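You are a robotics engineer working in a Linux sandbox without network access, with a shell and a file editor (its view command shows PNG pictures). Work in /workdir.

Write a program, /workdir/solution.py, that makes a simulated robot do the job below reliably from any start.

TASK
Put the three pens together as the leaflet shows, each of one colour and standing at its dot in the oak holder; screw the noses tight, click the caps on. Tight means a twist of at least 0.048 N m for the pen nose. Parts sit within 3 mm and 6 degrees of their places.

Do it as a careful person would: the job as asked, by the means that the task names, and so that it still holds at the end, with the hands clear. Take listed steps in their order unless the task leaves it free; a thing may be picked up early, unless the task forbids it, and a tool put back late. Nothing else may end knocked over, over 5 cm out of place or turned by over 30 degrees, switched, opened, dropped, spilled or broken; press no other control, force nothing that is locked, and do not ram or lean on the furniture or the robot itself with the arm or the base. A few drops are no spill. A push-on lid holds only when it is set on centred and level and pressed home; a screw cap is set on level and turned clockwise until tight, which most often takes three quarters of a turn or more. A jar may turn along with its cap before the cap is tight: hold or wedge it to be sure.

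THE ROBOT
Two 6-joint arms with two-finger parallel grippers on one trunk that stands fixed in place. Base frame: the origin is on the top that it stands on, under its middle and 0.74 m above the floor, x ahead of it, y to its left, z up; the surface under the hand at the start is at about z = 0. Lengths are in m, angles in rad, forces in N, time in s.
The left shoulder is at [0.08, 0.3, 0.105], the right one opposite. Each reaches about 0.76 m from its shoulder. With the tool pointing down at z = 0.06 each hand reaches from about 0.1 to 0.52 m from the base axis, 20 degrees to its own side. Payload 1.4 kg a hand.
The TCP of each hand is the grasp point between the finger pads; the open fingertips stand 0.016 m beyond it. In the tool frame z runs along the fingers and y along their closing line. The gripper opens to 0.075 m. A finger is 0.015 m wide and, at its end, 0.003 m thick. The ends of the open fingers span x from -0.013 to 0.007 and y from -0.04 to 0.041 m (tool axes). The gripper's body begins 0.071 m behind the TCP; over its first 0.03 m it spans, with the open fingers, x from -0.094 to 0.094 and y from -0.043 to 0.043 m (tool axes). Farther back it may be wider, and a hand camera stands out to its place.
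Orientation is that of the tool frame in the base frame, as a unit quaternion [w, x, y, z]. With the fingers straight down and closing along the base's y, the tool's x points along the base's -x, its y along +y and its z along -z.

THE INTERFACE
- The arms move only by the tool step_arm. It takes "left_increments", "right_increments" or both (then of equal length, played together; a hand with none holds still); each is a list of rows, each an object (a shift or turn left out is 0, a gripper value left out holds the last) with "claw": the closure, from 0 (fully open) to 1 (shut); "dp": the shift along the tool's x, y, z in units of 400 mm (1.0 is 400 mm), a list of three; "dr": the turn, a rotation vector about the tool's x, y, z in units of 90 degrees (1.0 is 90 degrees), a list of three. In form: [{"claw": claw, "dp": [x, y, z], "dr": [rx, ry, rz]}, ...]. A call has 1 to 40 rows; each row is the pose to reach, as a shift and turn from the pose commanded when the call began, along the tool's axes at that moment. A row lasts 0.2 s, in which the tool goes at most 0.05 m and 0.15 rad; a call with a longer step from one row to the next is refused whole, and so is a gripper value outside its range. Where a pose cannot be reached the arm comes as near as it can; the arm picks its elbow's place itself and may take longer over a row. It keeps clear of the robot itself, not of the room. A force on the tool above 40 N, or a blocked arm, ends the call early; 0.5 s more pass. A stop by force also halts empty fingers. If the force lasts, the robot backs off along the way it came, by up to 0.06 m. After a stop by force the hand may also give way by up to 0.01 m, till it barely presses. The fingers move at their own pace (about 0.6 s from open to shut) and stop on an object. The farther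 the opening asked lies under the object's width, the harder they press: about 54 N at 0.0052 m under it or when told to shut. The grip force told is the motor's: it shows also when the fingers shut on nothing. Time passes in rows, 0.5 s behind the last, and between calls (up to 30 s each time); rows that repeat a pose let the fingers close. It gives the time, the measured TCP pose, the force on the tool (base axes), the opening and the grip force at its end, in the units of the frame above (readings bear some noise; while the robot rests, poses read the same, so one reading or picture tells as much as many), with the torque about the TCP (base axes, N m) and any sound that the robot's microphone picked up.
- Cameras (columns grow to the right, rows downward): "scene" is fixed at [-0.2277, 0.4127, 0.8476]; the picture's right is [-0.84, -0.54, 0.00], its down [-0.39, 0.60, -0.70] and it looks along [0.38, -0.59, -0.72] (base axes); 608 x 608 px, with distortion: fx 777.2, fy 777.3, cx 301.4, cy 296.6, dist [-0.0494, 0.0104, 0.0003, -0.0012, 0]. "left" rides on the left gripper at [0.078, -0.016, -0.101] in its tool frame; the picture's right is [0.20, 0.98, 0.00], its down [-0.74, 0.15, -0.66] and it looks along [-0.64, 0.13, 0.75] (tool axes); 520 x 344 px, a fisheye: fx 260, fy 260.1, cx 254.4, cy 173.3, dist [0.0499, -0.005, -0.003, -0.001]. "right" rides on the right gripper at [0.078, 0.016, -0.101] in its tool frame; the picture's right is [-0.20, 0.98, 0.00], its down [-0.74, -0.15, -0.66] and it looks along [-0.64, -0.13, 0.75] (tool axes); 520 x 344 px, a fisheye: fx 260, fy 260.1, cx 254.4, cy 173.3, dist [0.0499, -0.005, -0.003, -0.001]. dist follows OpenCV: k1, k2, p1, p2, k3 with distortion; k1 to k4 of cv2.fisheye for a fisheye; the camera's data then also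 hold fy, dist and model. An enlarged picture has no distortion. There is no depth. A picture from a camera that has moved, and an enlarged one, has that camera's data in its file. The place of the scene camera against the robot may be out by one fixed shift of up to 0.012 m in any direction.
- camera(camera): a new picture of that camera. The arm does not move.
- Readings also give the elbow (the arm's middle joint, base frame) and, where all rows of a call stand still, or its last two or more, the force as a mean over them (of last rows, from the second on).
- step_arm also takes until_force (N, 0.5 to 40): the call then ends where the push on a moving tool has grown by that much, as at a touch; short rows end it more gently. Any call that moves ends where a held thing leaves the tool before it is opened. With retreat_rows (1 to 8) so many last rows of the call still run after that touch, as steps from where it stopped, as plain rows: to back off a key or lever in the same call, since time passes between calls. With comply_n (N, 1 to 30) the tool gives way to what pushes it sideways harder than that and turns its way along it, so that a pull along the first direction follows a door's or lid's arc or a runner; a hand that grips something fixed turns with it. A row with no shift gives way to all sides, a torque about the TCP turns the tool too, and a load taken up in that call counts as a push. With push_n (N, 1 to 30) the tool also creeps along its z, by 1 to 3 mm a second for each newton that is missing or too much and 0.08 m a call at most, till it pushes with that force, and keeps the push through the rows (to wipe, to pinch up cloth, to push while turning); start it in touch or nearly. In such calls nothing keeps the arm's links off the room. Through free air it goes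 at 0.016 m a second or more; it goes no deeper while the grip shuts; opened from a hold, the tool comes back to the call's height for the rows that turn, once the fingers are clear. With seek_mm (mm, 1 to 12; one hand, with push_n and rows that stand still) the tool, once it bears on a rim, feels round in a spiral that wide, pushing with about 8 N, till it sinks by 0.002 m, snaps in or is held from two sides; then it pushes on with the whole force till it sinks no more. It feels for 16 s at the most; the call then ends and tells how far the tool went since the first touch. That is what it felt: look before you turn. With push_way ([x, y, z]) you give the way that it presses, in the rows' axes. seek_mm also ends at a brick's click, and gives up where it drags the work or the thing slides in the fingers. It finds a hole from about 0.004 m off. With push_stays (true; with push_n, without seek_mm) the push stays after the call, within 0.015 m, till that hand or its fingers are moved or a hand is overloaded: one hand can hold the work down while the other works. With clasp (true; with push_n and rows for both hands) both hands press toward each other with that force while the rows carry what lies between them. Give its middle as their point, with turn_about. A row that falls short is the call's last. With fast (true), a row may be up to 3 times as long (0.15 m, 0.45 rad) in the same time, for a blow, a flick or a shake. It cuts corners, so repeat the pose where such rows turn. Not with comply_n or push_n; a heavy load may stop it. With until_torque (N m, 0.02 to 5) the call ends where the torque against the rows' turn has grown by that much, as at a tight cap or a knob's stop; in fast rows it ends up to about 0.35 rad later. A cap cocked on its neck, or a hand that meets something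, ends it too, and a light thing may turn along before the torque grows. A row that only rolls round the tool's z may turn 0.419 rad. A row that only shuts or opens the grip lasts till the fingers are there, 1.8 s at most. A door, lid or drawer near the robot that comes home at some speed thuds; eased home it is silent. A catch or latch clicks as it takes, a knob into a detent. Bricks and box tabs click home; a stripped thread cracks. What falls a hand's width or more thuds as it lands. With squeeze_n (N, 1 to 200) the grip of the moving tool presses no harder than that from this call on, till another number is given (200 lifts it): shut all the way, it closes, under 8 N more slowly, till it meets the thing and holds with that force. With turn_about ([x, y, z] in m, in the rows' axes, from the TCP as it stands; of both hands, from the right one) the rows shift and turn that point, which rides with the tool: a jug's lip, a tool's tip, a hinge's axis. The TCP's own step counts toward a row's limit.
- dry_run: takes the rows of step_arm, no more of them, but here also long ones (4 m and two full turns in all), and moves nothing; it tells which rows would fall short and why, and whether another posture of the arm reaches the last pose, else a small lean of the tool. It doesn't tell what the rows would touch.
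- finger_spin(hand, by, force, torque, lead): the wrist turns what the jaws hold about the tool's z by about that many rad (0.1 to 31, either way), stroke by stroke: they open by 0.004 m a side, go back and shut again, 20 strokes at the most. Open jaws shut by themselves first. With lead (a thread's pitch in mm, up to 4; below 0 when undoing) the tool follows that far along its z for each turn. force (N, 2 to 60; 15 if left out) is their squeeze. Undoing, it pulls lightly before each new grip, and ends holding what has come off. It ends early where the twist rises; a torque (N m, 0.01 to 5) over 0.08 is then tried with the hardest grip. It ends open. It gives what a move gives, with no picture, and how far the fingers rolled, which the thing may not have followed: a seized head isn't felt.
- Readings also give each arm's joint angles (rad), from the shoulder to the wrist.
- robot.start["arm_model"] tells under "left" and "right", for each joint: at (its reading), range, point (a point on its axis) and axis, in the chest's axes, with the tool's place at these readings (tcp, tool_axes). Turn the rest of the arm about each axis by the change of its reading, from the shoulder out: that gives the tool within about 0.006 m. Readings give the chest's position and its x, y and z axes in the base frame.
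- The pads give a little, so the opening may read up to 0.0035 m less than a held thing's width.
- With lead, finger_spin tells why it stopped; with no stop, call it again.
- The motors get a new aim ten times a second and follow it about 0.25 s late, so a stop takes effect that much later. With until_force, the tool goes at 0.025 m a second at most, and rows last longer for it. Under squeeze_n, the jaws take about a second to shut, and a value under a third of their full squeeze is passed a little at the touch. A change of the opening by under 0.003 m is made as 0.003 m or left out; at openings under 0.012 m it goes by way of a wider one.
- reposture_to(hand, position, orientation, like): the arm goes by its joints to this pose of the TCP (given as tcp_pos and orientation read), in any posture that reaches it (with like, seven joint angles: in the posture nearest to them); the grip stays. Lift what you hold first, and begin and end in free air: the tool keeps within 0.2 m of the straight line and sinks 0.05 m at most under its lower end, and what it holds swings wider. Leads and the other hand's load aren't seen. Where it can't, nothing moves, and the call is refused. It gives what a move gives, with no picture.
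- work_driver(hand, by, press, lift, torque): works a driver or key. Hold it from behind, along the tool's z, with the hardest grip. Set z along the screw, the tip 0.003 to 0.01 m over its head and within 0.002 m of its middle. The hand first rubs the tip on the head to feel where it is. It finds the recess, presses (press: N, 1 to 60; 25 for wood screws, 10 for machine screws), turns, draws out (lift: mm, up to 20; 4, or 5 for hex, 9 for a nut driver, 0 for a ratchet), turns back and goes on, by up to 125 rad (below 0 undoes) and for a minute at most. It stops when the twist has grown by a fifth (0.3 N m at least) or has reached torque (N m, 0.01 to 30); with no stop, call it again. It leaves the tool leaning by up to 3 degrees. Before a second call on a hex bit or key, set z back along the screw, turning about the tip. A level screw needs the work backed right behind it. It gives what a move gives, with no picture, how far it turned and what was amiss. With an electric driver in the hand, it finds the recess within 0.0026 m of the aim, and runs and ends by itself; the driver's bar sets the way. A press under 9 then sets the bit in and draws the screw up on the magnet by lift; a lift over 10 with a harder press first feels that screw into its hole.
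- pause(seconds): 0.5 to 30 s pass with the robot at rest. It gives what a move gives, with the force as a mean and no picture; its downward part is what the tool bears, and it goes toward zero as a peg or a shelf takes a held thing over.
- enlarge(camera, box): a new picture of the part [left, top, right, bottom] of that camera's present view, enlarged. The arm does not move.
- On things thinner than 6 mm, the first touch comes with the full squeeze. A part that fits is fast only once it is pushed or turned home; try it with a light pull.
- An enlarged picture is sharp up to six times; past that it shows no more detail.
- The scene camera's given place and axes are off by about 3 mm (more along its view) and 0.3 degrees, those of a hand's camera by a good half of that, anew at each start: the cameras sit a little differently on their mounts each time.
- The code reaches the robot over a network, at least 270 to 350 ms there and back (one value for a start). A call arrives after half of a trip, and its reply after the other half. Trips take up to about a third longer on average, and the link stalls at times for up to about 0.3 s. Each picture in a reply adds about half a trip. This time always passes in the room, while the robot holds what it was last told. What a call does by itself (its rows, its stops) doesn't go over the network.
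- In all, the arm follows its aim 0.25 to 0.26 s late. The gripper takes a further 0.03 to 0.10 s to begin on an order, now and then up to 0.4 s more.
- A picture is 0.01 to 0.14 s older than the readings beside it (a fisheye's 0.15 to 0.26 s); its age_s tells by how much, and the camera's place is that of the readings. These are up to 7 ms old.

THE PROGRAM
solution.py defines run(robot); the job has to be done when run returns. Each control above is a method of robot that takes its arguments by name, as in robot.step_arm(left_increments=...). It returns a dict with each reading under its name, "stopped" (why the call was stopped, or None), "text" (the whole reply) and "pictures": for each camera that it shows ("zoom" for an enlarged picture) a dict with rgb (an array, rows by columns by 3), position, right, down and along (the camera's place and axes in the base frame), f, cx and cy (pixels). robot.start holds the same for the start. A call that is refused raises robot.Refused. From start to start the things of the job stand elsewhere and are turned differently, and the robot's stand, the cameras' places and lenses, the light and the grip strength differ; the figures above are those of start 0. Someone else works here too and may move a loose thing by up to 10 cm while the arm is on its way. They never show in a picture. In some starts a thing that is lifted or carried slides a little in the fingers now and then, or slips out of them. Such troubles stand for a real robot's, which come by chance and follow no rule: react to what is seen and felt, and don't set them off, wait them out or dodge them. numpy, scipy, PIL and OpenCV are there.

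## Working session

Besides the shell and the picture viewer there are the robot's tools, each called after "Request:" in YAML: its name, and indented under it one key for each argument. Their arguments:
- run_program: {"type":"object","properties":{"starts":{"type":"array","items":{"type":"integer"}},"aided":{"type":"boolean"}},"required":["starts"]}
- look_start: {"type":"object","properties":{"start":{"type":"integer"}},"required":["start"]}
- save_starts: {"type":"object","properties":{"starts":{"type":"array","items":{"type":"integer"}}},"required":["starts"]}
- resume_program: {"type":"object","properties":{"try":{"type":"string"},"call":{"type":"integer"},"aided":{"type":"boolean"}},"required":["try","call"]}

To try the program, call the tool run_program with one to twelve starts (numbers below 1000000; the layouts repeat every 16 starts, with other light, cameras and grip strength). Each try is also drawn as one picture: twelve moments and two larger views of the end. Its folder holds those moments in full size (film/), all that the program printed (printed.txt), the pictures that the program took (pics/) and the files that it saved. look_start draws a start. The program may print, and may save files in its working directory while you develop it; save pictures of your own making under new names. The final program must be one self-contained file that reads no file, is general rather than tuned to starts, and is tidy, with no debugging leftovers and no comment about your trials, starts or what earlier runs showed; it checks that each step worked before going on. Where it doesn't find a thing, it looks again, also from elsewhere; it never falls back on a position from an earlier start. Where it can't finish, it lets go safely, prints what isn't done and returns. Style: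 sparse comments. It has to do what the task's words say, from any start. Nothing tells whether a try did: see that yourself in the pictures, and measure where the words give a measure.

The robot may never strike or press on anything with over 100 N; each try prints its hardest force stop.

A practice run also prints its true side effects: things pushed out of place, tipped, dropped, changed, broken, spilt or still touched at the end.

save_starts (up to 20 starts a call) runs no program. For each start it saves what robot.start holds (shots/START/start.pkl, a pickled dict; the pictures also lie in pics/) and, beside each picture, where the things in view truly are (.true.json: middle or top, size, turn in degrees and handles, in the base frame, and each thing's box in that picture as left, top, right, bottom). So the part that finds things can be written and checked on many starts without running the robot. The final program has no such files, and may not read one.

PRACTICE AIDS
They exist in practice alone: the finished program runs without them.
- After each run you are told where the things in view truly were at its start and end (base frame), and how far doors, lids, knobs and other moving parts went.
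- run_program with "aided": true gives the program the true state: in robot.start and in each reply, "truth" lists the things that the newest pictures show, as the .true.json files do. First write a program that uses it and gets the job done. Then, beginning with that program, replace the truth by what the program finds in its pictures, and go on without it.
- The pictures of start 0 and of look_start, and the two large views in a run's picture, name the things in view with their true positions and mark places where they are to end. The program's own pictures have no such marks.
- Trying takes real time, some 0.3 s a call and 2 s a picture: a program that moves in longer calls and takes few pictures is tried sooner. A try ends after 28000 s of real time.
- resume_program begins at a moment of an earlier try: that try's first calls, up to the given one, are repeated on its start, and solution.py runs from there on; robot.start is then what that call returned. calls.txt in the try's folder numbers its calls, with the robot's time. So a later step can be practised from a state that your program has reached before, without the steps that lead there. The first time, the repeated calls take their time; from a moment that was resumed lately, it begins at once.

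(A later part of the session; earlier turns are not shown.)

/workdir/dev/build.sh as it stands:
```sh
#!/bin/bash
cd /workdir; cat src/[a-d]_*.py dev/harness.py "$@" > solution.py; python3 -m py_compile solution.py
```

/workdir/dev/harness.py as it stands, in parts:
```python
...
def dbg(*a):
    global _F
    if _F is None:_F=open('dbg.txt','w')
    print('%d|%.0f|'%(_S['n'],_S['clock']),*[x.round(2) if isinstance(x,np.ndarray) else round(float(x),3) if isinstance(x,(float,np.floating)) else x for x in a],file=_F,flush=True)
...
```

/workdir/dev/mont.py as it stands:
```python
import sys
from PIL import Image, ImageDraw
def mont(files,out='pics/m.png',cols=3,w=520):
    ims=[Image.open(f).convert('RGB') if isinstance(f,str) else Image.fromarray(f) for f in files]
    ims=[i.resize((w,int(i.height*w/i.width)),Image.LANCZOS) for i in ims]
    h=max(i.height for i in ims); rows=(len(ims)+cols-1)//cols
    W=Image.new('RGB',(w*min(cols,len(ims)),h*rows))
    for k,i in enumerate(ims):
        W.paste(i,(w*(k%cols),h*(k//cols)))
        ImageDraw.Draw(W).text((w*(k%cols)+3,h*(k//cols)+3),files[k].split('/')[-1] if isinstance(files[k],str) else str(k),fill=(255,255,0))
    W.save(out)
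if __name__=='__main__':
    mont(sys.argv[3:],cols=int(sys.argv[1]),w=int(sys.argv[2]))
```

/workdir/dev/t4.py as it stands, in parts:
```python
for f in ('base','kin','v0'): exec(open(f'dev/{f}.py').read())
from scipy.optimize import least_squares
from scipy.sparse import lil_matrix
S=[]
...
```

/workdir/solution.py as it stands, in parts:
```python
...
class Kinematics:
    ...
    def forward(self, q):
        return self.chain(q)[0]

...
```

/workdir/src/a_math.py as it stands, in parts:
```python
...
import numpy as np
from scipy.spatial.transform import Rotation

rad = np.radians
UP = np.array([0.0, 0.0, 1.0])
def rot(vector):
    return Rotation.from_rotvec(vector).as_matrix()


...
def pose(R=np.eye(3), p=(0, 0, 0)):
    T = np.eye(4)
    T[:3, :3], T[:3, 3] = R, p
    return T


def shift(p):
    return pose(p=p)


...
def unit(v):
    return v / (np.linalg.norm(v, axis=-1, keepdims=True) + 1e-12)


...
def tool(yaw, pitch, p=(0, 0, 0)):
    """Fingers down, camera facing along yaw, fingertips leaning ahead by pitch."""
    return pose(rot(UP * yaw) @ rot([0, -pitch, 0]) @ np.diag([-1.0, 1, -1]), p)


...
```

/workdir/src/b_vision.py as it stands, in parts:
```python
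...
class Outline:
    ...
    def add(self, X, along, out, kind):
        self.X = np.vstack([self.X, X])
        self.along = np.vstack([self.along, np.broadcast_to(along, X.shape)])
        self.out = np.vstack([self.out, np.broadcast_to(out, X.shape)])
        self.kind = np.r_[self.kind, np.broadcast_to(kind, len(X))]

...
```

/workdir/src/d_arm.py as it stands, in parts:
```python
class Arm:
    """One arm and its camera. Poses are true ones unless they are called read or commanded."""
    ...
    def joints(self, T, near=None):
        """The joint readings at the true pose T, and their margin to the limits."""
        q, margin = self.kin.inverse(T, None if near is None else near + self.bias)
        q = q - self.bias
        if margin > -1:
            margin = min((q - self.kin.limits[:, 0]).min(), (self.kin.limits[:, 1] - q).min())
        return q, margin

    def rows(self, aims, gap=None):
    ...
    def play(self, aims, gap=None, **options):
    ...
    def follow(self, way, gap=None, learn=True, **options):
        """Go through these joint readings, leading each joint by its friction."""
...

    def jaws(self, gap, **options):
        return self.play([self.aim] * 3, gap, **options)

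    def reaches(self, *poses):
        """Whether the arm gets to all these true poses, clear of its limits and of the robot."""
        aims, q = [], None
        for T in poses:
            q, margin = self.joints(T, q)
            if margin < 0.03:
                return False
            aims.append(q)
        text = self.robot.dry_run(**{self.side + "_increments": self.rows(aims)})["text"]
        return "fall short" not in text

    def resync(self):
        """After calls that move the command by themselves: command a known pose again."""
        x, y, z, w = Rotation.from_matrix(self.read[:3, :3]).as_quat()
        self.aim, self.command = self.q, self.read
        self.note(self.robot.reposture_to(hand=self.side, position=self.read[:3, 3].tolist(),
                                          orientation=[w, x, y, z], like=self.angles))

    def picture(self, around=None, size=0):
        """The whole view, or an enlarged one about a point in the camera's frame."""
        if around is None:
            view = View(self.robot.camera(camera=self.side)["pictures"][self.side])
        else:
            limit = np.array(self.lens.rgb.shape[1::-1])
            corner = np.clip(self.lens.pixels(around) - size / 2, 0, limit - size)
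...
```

Request:
resume_program:
  try: "028_start9"
  call: 472
  aided: true

```text
start 9: the program ran to its end; ended at 1006 s after 33 calls; force stops 0; side effects: none; picture: runs/030_start9/film.png
truly, at the start (base frame, m): pen barrel middle [0.217, 0.075, 0.043], turned -90.0 degrees; pen refill middle [0.153, 0.025, 0.057], turned -90.0 degrees; pen barrel middle [0.217, 0.025, 0.043], turned -90.0 degrees; pen refill middle [0.153, 0.075, 0.057], turned -90.0 degrees; pen barrel middle [0.217, 0.125, 0.043], turned -90.0 degrees; pen refill middle [0.153, 0.125, 0.057], turned -90.0 degrees; pen nose middle [0.153, -0.445, 0.03], turned -90.0 degrees; pen cap middle [0.218, -0.395, 0.042], turned -90.0 degrees; pen nose middle [0.153, -0.345, 0.03], turned -90.0 degrees; pen cap middle [0.218, -0.345, 0.042], turned -90.0 degrees; pen nose middle [0.153, -0.395, 0.03], turned -90.0 degrees; pen cap middle [0.218, -0.445, 0.042], turned -90.0 degrees; leaflet middle [0.475, -0.056, 0.133], turned -97.0 degrees; magazine file middle [0.475, -0.68, 0.155], turned -92.0 degrees
truly, at the end (base frame, m): pen barrel middle [0.193, -0.094, 0.044], turned -105.0 degrees; pen barrel middle [0.217, 0.025, 0.043], turned -90.0 degrees; pen refill middle [0.153, 0.075, 0.057], turned -90.0 degrees; pen barrel middle [0.217, 0.125, 0.043], turned -90.0 degrees; pen refill middle [0.153, 0.125, 0.057], turned -90.0 degrees; pen nose middle [0.193, -0.094, 0.09], turned 9.0 degrees; pen cap middle [0.194, -0.095, 0.105], turned -91.0 degrees; pen nose middle [0.153, -0.345, 0.03], turned -90.0 degrees; pen cap middle [0.218, -0.345, 0.042], turned -90.0 degrees; pen nose middle [0.153, -0.395, 0.03], turned -90.0 degrees; pen cap middle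 [0.218, -0.445, 0.042], turned -90.0 degrees; leaflet middle [0.475, -0.056, 0.133], turned -97.0 degrees
```

```bash
cd /workdir; grep -v "refill\|look\|barrel" runs/030_start9/dbg.txt; cat runs/030_start9/printed.txt | tail -3; python3 dev/mont.py 4 390 $(ls runs/030_start9/pics/*zoom.png | tail -8)
```

```text
477|972| settle 1 [-0.12 -0.31  0.3  -0.07  0.08  0.12] [-0.18 -0.35  0.3 ]
480|972|     pen nose [0.193, -0.095, 0.09] 9.0 0 [0.072, 0.108]
480|972|     pen cap [0.191, -0.093, 0.149] -91.0 1 [0.12, 0.179]
480|972| CHECKPOINT l call 480
481|976| h 0.11 tcp [193.2  -96.01 149.38] cmd-read [ 2.32 -2.19 -0.27] F [1.1 4.5 2.5] gap 14.4
482|976| [  0.04  -0.71 109.67]
483|976|     pen nose [0.193, -0.095, 0.09] 9.0 0 [0.072, 0.108]
483|976|     pen cap [0.192, -0.094, 0.138] -91.0 1 [0.108, 0.168]
484|980| h 0.1 tcp [192.84 -95.76 139.8 ] cmd-read [ 0.27 -1.35 -0.65] F [2.1 5.7 2.3] gap 14.4
485|980| [-0.06 -0.81 99.71]
486|980|     pen nose [0.193, -0.095, 0.09] 9.0 0 [0.072, 0.108]
486|980|     pen cap [0.192, -0.094, 0.128] -91.0 1 [0.098, 0.158]
487|983| h 0.09 tcp [192.54 -94.89 130.03] cmd-read [ 0.28 -1.76 -0.89] F [2.8 3.7 2.5] gap 14.4
488|983| [ 0.17 -0.31 89.76]
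489|983|     pen nose [0.192, -0.094, 0.09] 9.0 1 [0.072, 0.108]
489|983|     pen cap [0.192, -0.093, 0.118] -91.0 1 [0.088, 0.148]
490|986| h 0.08 tcp [193.02 -95.49 119.68] cmd-read [ 0.1  -1.62 -0.53] F [2.9 4.  1.5] gap 14.4
491|986| [-0.18 -0.35 79.44]
492|986|     pen nose [0.192, -0.094, 0.09] 9.0 1 [0.072, 0.108]
492|986|     pen cap [0.192, -0.094, 0.108] -91.0 1 [0.078, 0.138]
493|990| h 0.07 tcp [193.7  -95.68 116.59] cmd-read [ -0.52  -1.35 -10.81] F [1.4 2.2 9.9] gap 14.4
494|990| [ 0.69  0.25 76.97]
495|990|     pen nose [0.192, -0.093, 0.09] 8.0 1 [0.072, 0.108]
495|990|     pen cap [0.192, -0.093, 0.106] -91.0 2 [0.076, 0.135]
495|990| CHECKPOINT m call 495
496|993| push 12 tcp [193.08 -95.47 116.11] cmd-read [0. 0. 0.] F [-0.5  1.7 14.8] gap 14.4
497|993|     pen nose [0.193, -0.093, 0.09] 8.0 1 [0.072, 0.108]
497|993|     pen cap [0.192, -0.093, 0.105] -91.0 2 [0.075, 0.135]
498|996|   <step_arm> None ['heard: snap']
498|996| push 20 tcp [192.08 -97.06 115.01] cmd-read [0. 0. 0.] F [-1.4 -0.1 21.7] gap 14.4
499|996|     pen nose [0.192, -0.094, 0.09] 9.0 2 [0.072, 0.108]
499|996|     pen cap [0.191, -0.095, 0.104] -91.0 3 [0.074, 0.134]
500|999| push 28 tcp [191.48 -98.78 110.98] cmd-read [0. 0. 0.] F [-0.8 -1.1 28.7] gap 14.4
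501|999|     pen nose [0.192, -0.095, 0.09] 9.0 2 [0.072, 0.108]
501|999|     pen cap [0.191, -0.096, 0.105] -90.0 4 [0.074, 0.135]
505|1005|     pen nose [0.193, -0.094, 0.09] 9.0 0 [0.072, 0.108]
505|1005|     pen cap [0.194, -0.095, 0.105] -91.0 0 [0.075, 0.134]
```

```bash
cd /workdir; python3 - <<'E'
import pickle,numpy as np
np.set_printoptions(precision=3,suppress=True,linewidth=200)
s=pickle.load(open('shots/0/start.pkl','rb'))
for k,v in s['arm_model']['right'].items(): print(k,np.array(v).tolist())
st,log=pickle.load(open('runs/028_start9/log.pkl','rb'))
seen=set()
for n,name,k,r in log:
    if name=='dry_run':
        t=r['text'][:330]
        key=t[:60]
        if key not in seen: seen.add(key);print(n,repr(t))
E
```

```text
at [-1.02905, 0.03159, 0.0, 1.79106, 1.33046, 1.579, -1.01508]
range [[-2.58309, 3.01942], [-1.53589, 2.05949], [0.0, 0.0], [0.03491, 3.05433], [-1.53589, 1.53589], [0.03491, 3.10669], [-2.05949, 2.05949]]
point [[0.06, -0.3, -0.0409], [0.0703, -0.3171, 0.0], [0.0703, -0.3171, 0.0], [0.0746, -0.3243, 0.2639], [0.2047, -0.5404, 0.261], [0.2246, -0.5735, 0.1865], [0.2038, -0.5394, 0.1517]]
axis [[0.0, 0.0, 1.0], [0.8568, 0.5157, 0.0], [0.0, 0.0, 0.0], [0.8568, 0.5157, 0.0], [0.8568, 0.5157, 0.0], [-0.5157, 0.8567, 0.0115], [-0.0129, 0.0056, -0.9999]]
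slides [False, False, False, False, False, False, False]
tcp [0.1581, -0.5381, 0.0213]
tool_axes [[-0.9998, 0.0138, 0.013], [0.0139, 0.9999, 0.0054], [-0.0129, 0.0056, -0.9999]]
365 'every row is in reach'
371 "right hand would fall short: row 1 (row 1: the arm would meet the robot's body; short by 0.066 m and 0.07 rad; another posture of the arm reaches the last pose)"
374 "right hand would fall short: row 1, 2 (row 1: the arm would meet the robot's body; short by 0.096 m and 0.157 rad; another posture of the arm reaches the last pose)"
```

```bash
cd /workdir; python3 - <<'E'
s=open('src/a_math.py').read()
s=s.replace("from scipy.spatial.transform import Rotation","from scipy.optimize import least_squares\nfrom scipy.spatial.transform import Rotation")
open('src/a_math.py','w').write(s)
s=open('src/d_arm.py').read()
old=s[s.index("    def jaws("):s.index("    def resync(")]
new='''    def jaws(self, gap, **options):
        return self.play([self.aim] * 3, gap, **options)

    def approach(self, T, drop=0.002):
        """Come down to T with every joint arriving from the same side, so that its friction repeats."""
        q = self.joints(T, self.q)[0]
        back = self.joints(shift(UP * drop) @ T, q)[0] - q
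        back = np.where(np.abs(back) < 0.005, np.where(back < -0.001, -0.005, 0.005), back)
        return self.follow([q + back] * 3 + [q + back / 2, q])

    def leaning(self, T):
        """Joint readings at T's place, with the tool leaning outward as far as the joints need."""
        axis = np.cross(unit((T[:3, 3] - self.kin.base) * [1, 1, 0]), UP)
        for lean in np.arange(0, 0.7, 0.07):
            q, margin = self.joints(pose(rot(axis * lean) @ T[:3, :3], T[:3, 3]))
            if margin > 0.06:
                return q

    def passes(self, way):
        return "fall short" not in self.robot.dry_run(**{self.side + "_increments": self.rows(way)})["text"]

    def reaches(self, *poses):
        """Whether the arm gets to all these true poses, clear of its limits and of the robot."""
        way, margins = zip(*(self.joints(T) for T in poses))
        return min(margins) > 0.03 and self.passes(way)

'''
open('src/d_arm.py','w').write(s.replace(old,new))
E
cat > dev/x3.py <<'E'
def devrun(robot):
    a=Arm(robot,'right');out=[]
    for y in (-0.52,-0.42,-0.32,-0.22,-0.12,-0.02):
        T=tool(rad(80),rad(5),[0.23,y,0.17]);q=a.leaning(T)
        way=np.linspace(a.q,q,2+int(np.abs(q-a.q).max()/0.08))[1:]
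        dbg(y,q,a.passes(way))
        a.follow(way);v=a.picture();out.append((a.q,dict(vars(v),rgb=v.rgb.astype(np.uint8))))
    _pk.dump(out,open('survey.pkl','wb'))
E
dev/build.sh dev/x3.py
```

```text
(no output)
```

Request:
run_program:
  starts: [0,14,9]

```text
start 0: the program crashed; ended at 0 s after 0 calls; force stops 0; side effects: none; picture: runs/031_start0/film.png
truly, at the start (base frame, m): pen barrel middle [0.217, 0.075, 0.043], turned -90.0 degrees; pen refill middle [0.153, 0.025, 0.057], turned -90.0 degrees; pen barrel middle [0.217, 0.025, 0.043], turned -90.0 degrees; pen refill middle [0.153, 0.075, 0.057], turned -90.0 degrees; pen barrel middle [0.217, 0.125, 0.043], turned -90.0 degrees; pen refill middle [0.153, 0.125, 0.057], turned -90.0 degrees; pen nose middle [0.153, -0.445, 0.03], turned -90.0 degrees; pen cap middle [0.218, -0.395, 0.042], turned -90.0 degrees; pen nose middle [0.153, -0.345, 0.03], turned -90.0 degrees; pen cap middle [0.218, -0.345, 0.042], turned -90.0 degrees; pen nose middle [0.153, -0.395, 0.03], turned -90.0 degrees; pen cap middle [0.218, -0.445, 0.042], turned -90.0 degrees; leaflet middle [0.341, -0.048, 0.133], turned -89.0 degrees; magazine file middle [0.475, -0.68, 0.155], turned -92.0 degrees
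truly, at the end (base frame, m): pen barrel middle [0.217, 0.075, 0.043], turned -90.0 degrees; pen refill middle [0.153, 0.025, 0.057], turned -90.0 degrees; pen barrel middle [0.217, 0.025, 0.043], turned -90.0 degrees; pen refill middle [0.153, 0.075, 0.057], turned -90.0 degrees; pen barrel middle [0.217, 0.125, 0.043], turned -90.0 degrees; pen refill middle [0.153, 0.125, 0.057], turned -90.0 degrees; pen nose middle [0.153, -0.445, 0.03], turned -90.0 degrees; pen cap middle [0.218, -0.395, 0.042], turned -90.0 degrees; pen nose middle [0.153, -0.345, 0.03], turned -90.0 degrees; pen cap middle [0.218, -0.345, 0.042], turned -90.0 degrees; pen nose middle [0.153, -0.395, 0.03], turned -90.0 degrees; pen cap middle [0.218, -0.445, 0.042], turned -90.0 degrees; leaflet middle [0.341, -0.048, 0.133], turned -89.0 degrees; magazine file middle [0.475, -0.68, 0.155], turned -92.0 degrees
Traceback (most recent call last):
  File "solution.py", line 628, in run
    try: devrun(rob)
         ~~~~~~^^^^^
  File "solution.py", line 637, in devrun
    way=np.linspace(a.q,q,2+int(np.abs(q-a.q).max()/0.08))[1:]
                                       ~^~~~
TypeError: unsupported operand type(s) for -: 'NoneType' and 'float'

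start 14: the program crashed; ended at 0 s after 0 calls; force stops 0; side effects: none; picture: runs/031_start14/film.png
truly, at the start (base frame, m): pen barrel middle [0.217, 0.075, 0.043], turned -90.0 degrees; pen refill middle [0.153, 0.025, 0.057], turned -90.0 degrees; pen barrel middle [0.217, 0.025, 0.043], turned -90.0 degrees; pen refill middle [0.153, 0.075, 0.057], turned -90.0 degrees; pen barrel middle [0.217, 0.125, 0.043], turned -90.0 degrees; pen refill middle [0.153, 0.125, 0.057], turned -90.0 degrees; pen nose middle [0.153, -0.445, 0.03], turned -90.0 degrees; pen cap middle [0.218, -0.395, 0.042], turned -90.0 degrees; pen nose middle [0.153, -0.345, 0.03], turned -90.0 degrees; pen cap middle [0.218, -0.345, 0.042], turned -90.0 degrees; pen nose middle [0.153, -0.395, 0.03], turned -90.0 degrees; pen cap middle [0.218, -0.445, 0.042], turned -90.0 degrees; leaflet middle [0.381, -0.282, 0.133], turned -96.0 degrees; magazine file middle [0.475, -0.68, 0.155], turned -92.0 degrees
truly, at the end (base frame, m): pen barrel middle [0.217, 0.075, 0.043], turned -90.0 degrees; pen refill middle [0.153, 0.025, 0.057], turned -90.0 degrees; pen barrel middle [0.217, 0.025, 0.043], turned -90.0 degrees; pen refill middle [0.153, 0.075, 0.057], turned -90.0 degrees; pen barrel middle [0.217, 0.125, 0.043], turned -90.0 degrees; pen refill middle [0.153, 0.125, 0.057], turned -90.0 degrees; pen nose middle [0.153, -0.445, 0.03], turned -90.0 degrees; pen cap middle [0.218, -0.395, 0.042], turned -90.0 degrees; pen nose middle [0.153, -0.345, 0.03], turned -90.0 degrees; pen cap middle [0.218, -0.345, 0.042], turned -90.0 degrees; pen nose middle [0.153, -0.395, 0.03], turned -90.0 degrees; pen cap middle [0.218, -0.445, 0.042], turned -90.0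 degrees; leaflet middle [0.381, -0.282, 0.133], turned -96.0 degrees; magazine file middle [0.475, -0.68, 0.155], turned -92.0 degrees
Traceback (most recent call last):
  File "solution.py", line 628, in run
    try: devrun(rob)
         ~~~~~~^^^^^
  File "solution.py", line 637, in devrun
    way=np.linspace(a.q,q,2+int(np.abs(q-a.q).max()/0.08))[1:]
                                       ~^~~~
TypeError: unsupported operand type(s) for -: 'NoneType' and 'float'

start 9: the program crashed; ended at 0 s after 0 calls; force stops 0; side effects: none; picture: runs/031_start9/film.png
truly, at the start (base frame, m): pen barrel middle [0.217, 0.075, 0.043], turned -90.0 degrees; pen refill middle [0.153, 0.025, 0.057], turned -90.0 degrees; pen barrel middle [0.217, 0.025, 0.043], turned -90.0 degrees; pen refill middle [0.153, 0.075, 0.057], turned -90.0 degrees; pen barrel middle [0.217, 0.125, 0.043], turned -90.0 degrees; pen refill middle [0.153, 0.125, 0.057], turned -90.0 degrees; pen nose middle [0.153, -0.445, 0.03], turned -90.0 degrees; pen cap middle [0.218, -0.395, 0.042], turned -90.0 degrees; pen nose middle [0.153, -0.345, 0.03], turned -90.0 degrees; pen cap middle [0.218, -0.345, 0.042], turned -90.0 degrees; pen nose middle [0.153, -0.395, 0.03], turned -90.0 degrees; pen cap middle [0.218, -0.445, 0.042], turned -90.0 degrees; leaflet middle [0.475, -0.056, 0.133], turned -97.0 degrees; magazine file middle [0.475, -0.68, 0.155], turned -92.0 degrees
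truly, at the end (base frame, m): pen barrel middle [0.217, 0.075, 0.043], turned -90.0 degrees; pen refill middle [0.153, 0.025, 0.057], turned -90.0 degrees; pen barrel middle [0.217, 0.025, 0.043], turned -90.0 degrees; pen refill middle [0.153, 0.075, 0.057], turned -90.0 degrees; pen barrel middle [0.217, 0.125, 0.043], turned -90.0 degrees; pen refill middle [0.153, 0.125, 0.057], turned -90.0 degrees; pen nose middle [0.153, -0.445, 0.03], turned -90.0 degrees; pen cap middle [0.218, -0.395, 0.042], turned -90.0 degrees; pen nose middle [0.153, -0.345, 0.03], turned -90.0 degrees; pen cap middle [0.218, -0.345, 0.042], turned -90.0 degrees; pen nose middle [0.153, -0.395, 0.03], turned -90.0 degrees; pen cap middle [0.218, -0.445, 0.042], turned -90.0 degrees; leaflet middle [0.475, -0.056, 0.133], turned -97.0 degrees; magazine file middle [0.475, -0.68, 0.155], turned -92.0 degrees
Traceback (most recent call last):
  File "solution.py", line 628, in run
    try: devrun(rob)
         ~~~~~~^^^^^
  File "solution.py", line 637, in devrun
    way=np.linspace(a.q,q,2+int(np.abs(q-a.q).max()/0.08))[1:]
                                       ~^~~~
TypeError: unsupported operand type(s) for -: 'NoneType' and 'float'
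```

```bash
cd /workdir; ls runs | tail -3; cat runs/031_start0/dbg.txt; python3 dev/mont.py 3 520 runs/031_start0/pics/*right.png | tail
```

```text
031_start0
031_start14
031_start9cat: runs/031_start0/dbg.txt: No such file or directory
```

```bash
cd /workdir; cat > dev/t1.py <<'E'
exec(open('dev/off.py').read())
class R: start=pickle.load(open('shots/0/start.pkl','rb'))
a=Arm(R,'right')
print(a.joints(tool(rad(80),rad(5),[0.23,-0.52,0.17])))
def top(yaw,pitch,x,y):
    best=0
    for z in np.arange(0.05,0.3,0.005):
        if a.joints(tool(rad(yaw),rad(pitch),[x,y,z]))[1]>0.04: best=z
    return int(best*1e3)
for x,y in((0.153,-0.445),(0.153,-0.395),(0.153,-0.345),(0.217,-0.445),(0.217,-0.345),(0.193,-0.225),(0.193,-0.16),(0.193,-0.095),(0.153,0.025),(0.217,0.125)):
    print(x,y,[[top(yaw,p,x,y) for yaw in(-60,-30,0,30,60,90)] for p in (0,10,20)])
E
python3 dev/t1.py
```

```text
(array([-0.83, -0.02,  1.65,  1.56,  1.5 , -2.23]), np.float64(-0.16733505218404687))
0.153 -0.445 [[164, 159, 159, 149, 144, 0], [194, 189, 174, 149, 124, 0], [224, 214, 184, 139, 0, 0]]
0.153 -0.395 [[149, 149, 144, 139, 124, 0], [174, 174, 164, 139, 114, 0], [199, 199, 174, 134, 99, 0]]
0.153 -0.345 [[134, 139, 134, 129, 119, 99], [149, 159, 154, 139, 114, 89], [164, 179, 169, 134, 99, 0]]
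0.217 -0.445 [[169, 169, 164, 164, 159, 0], [199, 199, 189, 174, 149, 0], [234, 239, 214, 174, 134, 0]]
0.217 -0.345 [[159, 159, 159, 159, 149, 144], [179, 189, 189, 174, 154, 129], [194, 219, 219, 194, 154, 114]]
0.193 -0.225 [[144, 149, 154, 159, 154, 149], [139, 164, 179, 184, 179, 164], [129, 169, 204, 214, 204, 169]]
0.193 -0.16 [[154, 159, 164, 164, 164, 164], [139, 164, 184, 194, 199, 184], [124, 164, 204, 229, 229, 209]]
0.193 -0.095 [[164, 164, 169, 164, 164, 169], [144, 164, 189, 199, 204, 199], [0, 159, 204, 239, 244, 234]]
0.153 0.025 [[0, 159, 154, 144, 144, 144], [0, 144, 164, 184, 189, 189], [0, 124, 174, 219, 239, 239]]
0.217 0.125 [[0, 99, 74, 50, 0, 0], [0, 84, 99, 109, 119, 114], [0, 65, 124, 164, 184, 179]]
```

```bash
cd /workdir; cat > dev/x3.py <<'E'
def devrun(robot):
    a=Arm(robot,'right');out=[]
    for y,yaw in ((-0.44,-80),(-0.36,-80),(-0.16,-80),(-0.16,80),(-0.06,80),(0.04,80)):
        T=tool(rad(yaw),0,[0.2,y,0.16]);q=a.leaning(T)
        way=np.linspace(a.q,q,2+int(np.abs(q-a.q).max()/0.08))[1:]
        dbg(y,q,a.passes(way))
        a.follow(way);v=a.picture();out.append((a.q,dict(vars(v),rgb=v.rgb.astype(np.uint8))))
    _pk.dump(out,open('survey.pkl','wb'))
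E
dev/build.sh dev/x3.py
cat > dev/fake.py <<'E'
exec(open('solution.py').read())
import pickle
class R: start=pickle.load(open('shots/0/start.pkl','rb'))
a=Arm(R,'right')
for y,yaw in ((-0.44,-80),(-0.36,-80),(-0.16,-80),(-0.16,80),(-0.06,80),(0.04,80)):
    q=a.leaning(tool(rad(yaw),0,[0.2,y,0.16]));print(q, None if q is None else a.kin.forward(q)[:3,2])
E
python3 dev/fake.py
```

```text
[-0.8923 -0.1313  1.8095  1.4634  1.5708  0.504 ] [ 0. -0. -1.]
[-0.6242 -0.3997  1.9989  1.4741  1.5556  0.7727] [ 0.0643 -0.0275 -0.9976]
[ 0.5651 -0.4158  2.0221  1.467   1.5556  1.962 ] [ 0.0495  0.0495 -0.9976]
[ 0.8927 -0.1309  1.8092  1.4633  1.5708 -0.5035] [ 0.  0. -1.]
[ 1.0902  0.1905  1.4776  1.4735  1.5708 -0.3059] [-0.  0. -1.]
[ 1.2044  0.4379  1.1341  1.4297  1.5742 -0.1921] [ 0.0532  0.129  -0.9902]
```

Request:
run_program:
  starts: [0,14,9]

```text
start 0: the program ran to its end; ended at 28 s after 18 calls; force stops 0; side effects: none; picture: runs/032_start0/film.png
truly, at the start (base frame, m): pen barrel middle [0.217, 0.075, 0.043], turned -90.0 degrees; pen refill middle [0.153, 0.025, 0.057], turned -90.0 degrees; pen barrel middle [0.217, 0.025, 0.043], turned -90.0 degrees; pen refill middle [0.153, 0.075, 0.057], turned -90.0 degrees; pen barrel middle [0.217, 0.125, 0.043], turned -90.0 degrees; pen refill middle [0.153, 0.125, 0.057], turned -90.0 degrees; pen nose middle [0.153, -0.445, 0.03], turned -90.0 degrees; pen cap middle [0.218, -0.395, 0.042], turned -90.0 degrees; pen nose middle [0.153, -0.345, 0.03], turned -90.0 degrees; pen cap middle [0.218, -0.345, 0.042], turned -90.0 degrees; pen nose middle [0.153, -0.395, 0.03], turned -90.0 degrees; pen cap middle [0.218, -0.445, 0.042], turned -90.0 degrees; leaflet middle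 [0.341, -0.048, 0.133], turned -89.0 degrees; magazine file middle [0.475, -0.68, 0.155], turned -92.0 degrees
truly, at the end (base frame, m): pen barrel middle [0.217, 0.075, 0.043], turned -90.0 degrees; pen refill middle [0.153, 0.025, 0.057], turned -90.0 degrees; pen barrel middle [0.217, 0.025, 0.043], turned -90.0 degrees; pen refill middle [0.153, 0.075, 0.057], turned -90.0 degrees; pen barrel middle [0.217, 0.125, 0.043], turned -90.0 degrees; pen refill middle [0.153, 0.125, 0.057], turned -90.0 degrees; pen cap middle [0.218, -0.395, 0.042], turned -90.0 degrees; pen nose middle [0.153, -0.345, 0.03], turned -90.0 degrees; pen cap middle [0.218, -0.345, 0.042], turned -90.0 degrees; leaflet middle [0.341, -0.048, 0.133], turned -89.0 degrees

start 14: the program ran to its end; ended at 28 s after 18 calls; force stops 0; side effects: none; picture: runs/032_start14/film.png
truly, at the start (base frame, m): pen barrel middle [0.217, 0.075, 0.043], turned -90.0 degrees; pen refill middle [0.153, 0.025, 0.057], turned -90.0 degrees; pen barrel middle [0.217, 0.025, 0.043], turned -90.0 degrees; pen refill middle [0.153, 0.075, 0.057], turned -90.0 degrees; pen barrel middle [0.217, 0.125, 0.043], turned -90.0 degrees; pen refill middle [0.153, 0.125, 0.057], turned -90.0 degrees; pen nose middle [0.153, -0.445, 0.03], turned -90.0 degrees; pen cap middle [0.218, -0.395, 0.042], turned -90.0 degrees; pen nose middle [0.153, -0.345, 0.03], turned -90.0 degrees; pen cap middle [0.218, -0.345, 0.042], turned -90.0 degrees; pen nose middle [0.153, -0.395, 0.03], turned -90.0 degrees; pen cap middle [0.218, -0.445, 0.042], turned -90.0 degrees; leaflet middle [0.381, -0.282, 0.133], turned -96.0 degrees; magazine file middle [0.475, -0.68, 0.155], turned -92.0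 degrees
truly, at the end (base frame, m): pen barrel middle [0.217, 0.075, 0.043], turned -90.0 degrees; pen refill middle [0.153, 0.025, 0.057], turned -90.0 degrees; pen barrel middle [0.217, 0.025, 0.043], turned -90.0 degrees; pen refill middle [0.153, 0.075, 0.057], turned -90.0 degrees; pen barrel middle [0.217, 0.125, 0.043], turned -90.0 degrees; pen refill middle [0.153, 0.125, 0.057], turned -90.0 degrees; pen nose middle [0.153, -0.445, 0.03], turned -90.0 degrees; pen cap middle [0.218, -0.395, 0.042], turned -90.0 degrees; pen nose middle [0.153, -0.345, 0.03], turned -90.0 degrees; pen cap middle [0.218, -0.345, 0.042], turned -90.0 degrees; pen nose middle [0.153, -0.395, 0.03], turned -90.0 degrees; pen cap middle [0.218, -0.445, 0.042], turned -90.0 degrees; leaflet middle [0.381, -0.282, 0.133], turned -96.0 degrees

start 9: the program ran to its end; ended at 29 s after 18 calls; force stops 0; side effects: none; picture: runs/032_start9/film.png
truly, at the start (base frame, m): pen barrel middle [0.217, 0.075, 0.043], turned -90.0 degrees; pen refill middle [0.153, 0.025, 0.057], turned -90.0 degrees; pen barrel middle [0.217, 0.025, 0.043], turned -90.0 degrees; pen refill middle [0.153, 0.075, 0.057], turned -90.0 degrees; pen barrel middle [0.217, 0.125, 0.043], turned -90.0 degrees; pen refill middle [0.153, 0.125, 0.057], turned -90.0 degrees; pen nose middle [0.153, -0.445, 0.03], turned -90.0 degrees; pen cap middle [0.218, -0.395, 0.042], turned -90.0 degrees; pen nose middle [0.153, -0.345, 0.03], turned -90.0 degrees; pen cap middle [0.218, -0.345, 0.042], turned -90.0 degrees; pen nose middle [0.153, -0.395, 0.03], turned -90.0 degrees; pen cap middle [0.218, -0.445, 0.042], turned -90.0 degrees; leaflet middle [0.475, -0.056, 0.133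], turned -97.0 degrees; magazine file middle [0.475, -0.68, 0.155], turned -92.0 degrees
truly, at the end (base frame, m): pen barrel middle [0.217, 0.075, 0.043], turned -90.0 degrees; pen refill middle [0.153, 0.025, 0.057], turned -90.0 degrees; pen barrel middle [0.217, 0.025, 0.043], turned -90.0 degrees; pen refill middle [0.153, 0.075, 0.057], turned -90.0 degrees; pen barrel middle [0.217, 0.125, 0.043], turned -90.0 degrees; pen refill middle [0.153, 0.125, 0.057], turned -90.0 degrees; pen nose middle [0.153, -0.445, 0.03], turned -90.0 degrees; pen cap middle [0.218, -0.395, 0.042], turned -90.0 degrees; pen nose middle [0.153, -0.395, 0.03], turned -90.0 degrees; pen cap middle [0.218, -0.445, 0.042], turned -90.0 degrees; leaflet middle [0.475, -0.056, 0.133], turned -97.0 degrees
```

```bash
cd /workdir; cat runs/032_start0/dbg.txt; python3 dev/mont.py 3 520 runs/032_start0/pics/*right.png  runs/032_start14/pics/*[1-9]_right.png| tail
```

```text
1|0| -0.44 [-0.89 -0.13  1.81  1.46  1.57  0.5 ] True
4|5| -0.36 [-0.62 -0.4   2.    1.47  1.56  0.77] True
7|8| -0.16 [ 0.57 -0.42  2.02  1.47  1.56  1.96] True
10|13| -0.16 [ 0.89 -0.13  1.81  1.46  1.57 -0.5 ] True
13|21| -0.06 [ 1.09  0.19  1.48  1.47  1.57 -0.31] True
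16|24| 0.04 [ 1.2   0.44  1.13  1.43  1.57 -0.19] True
```

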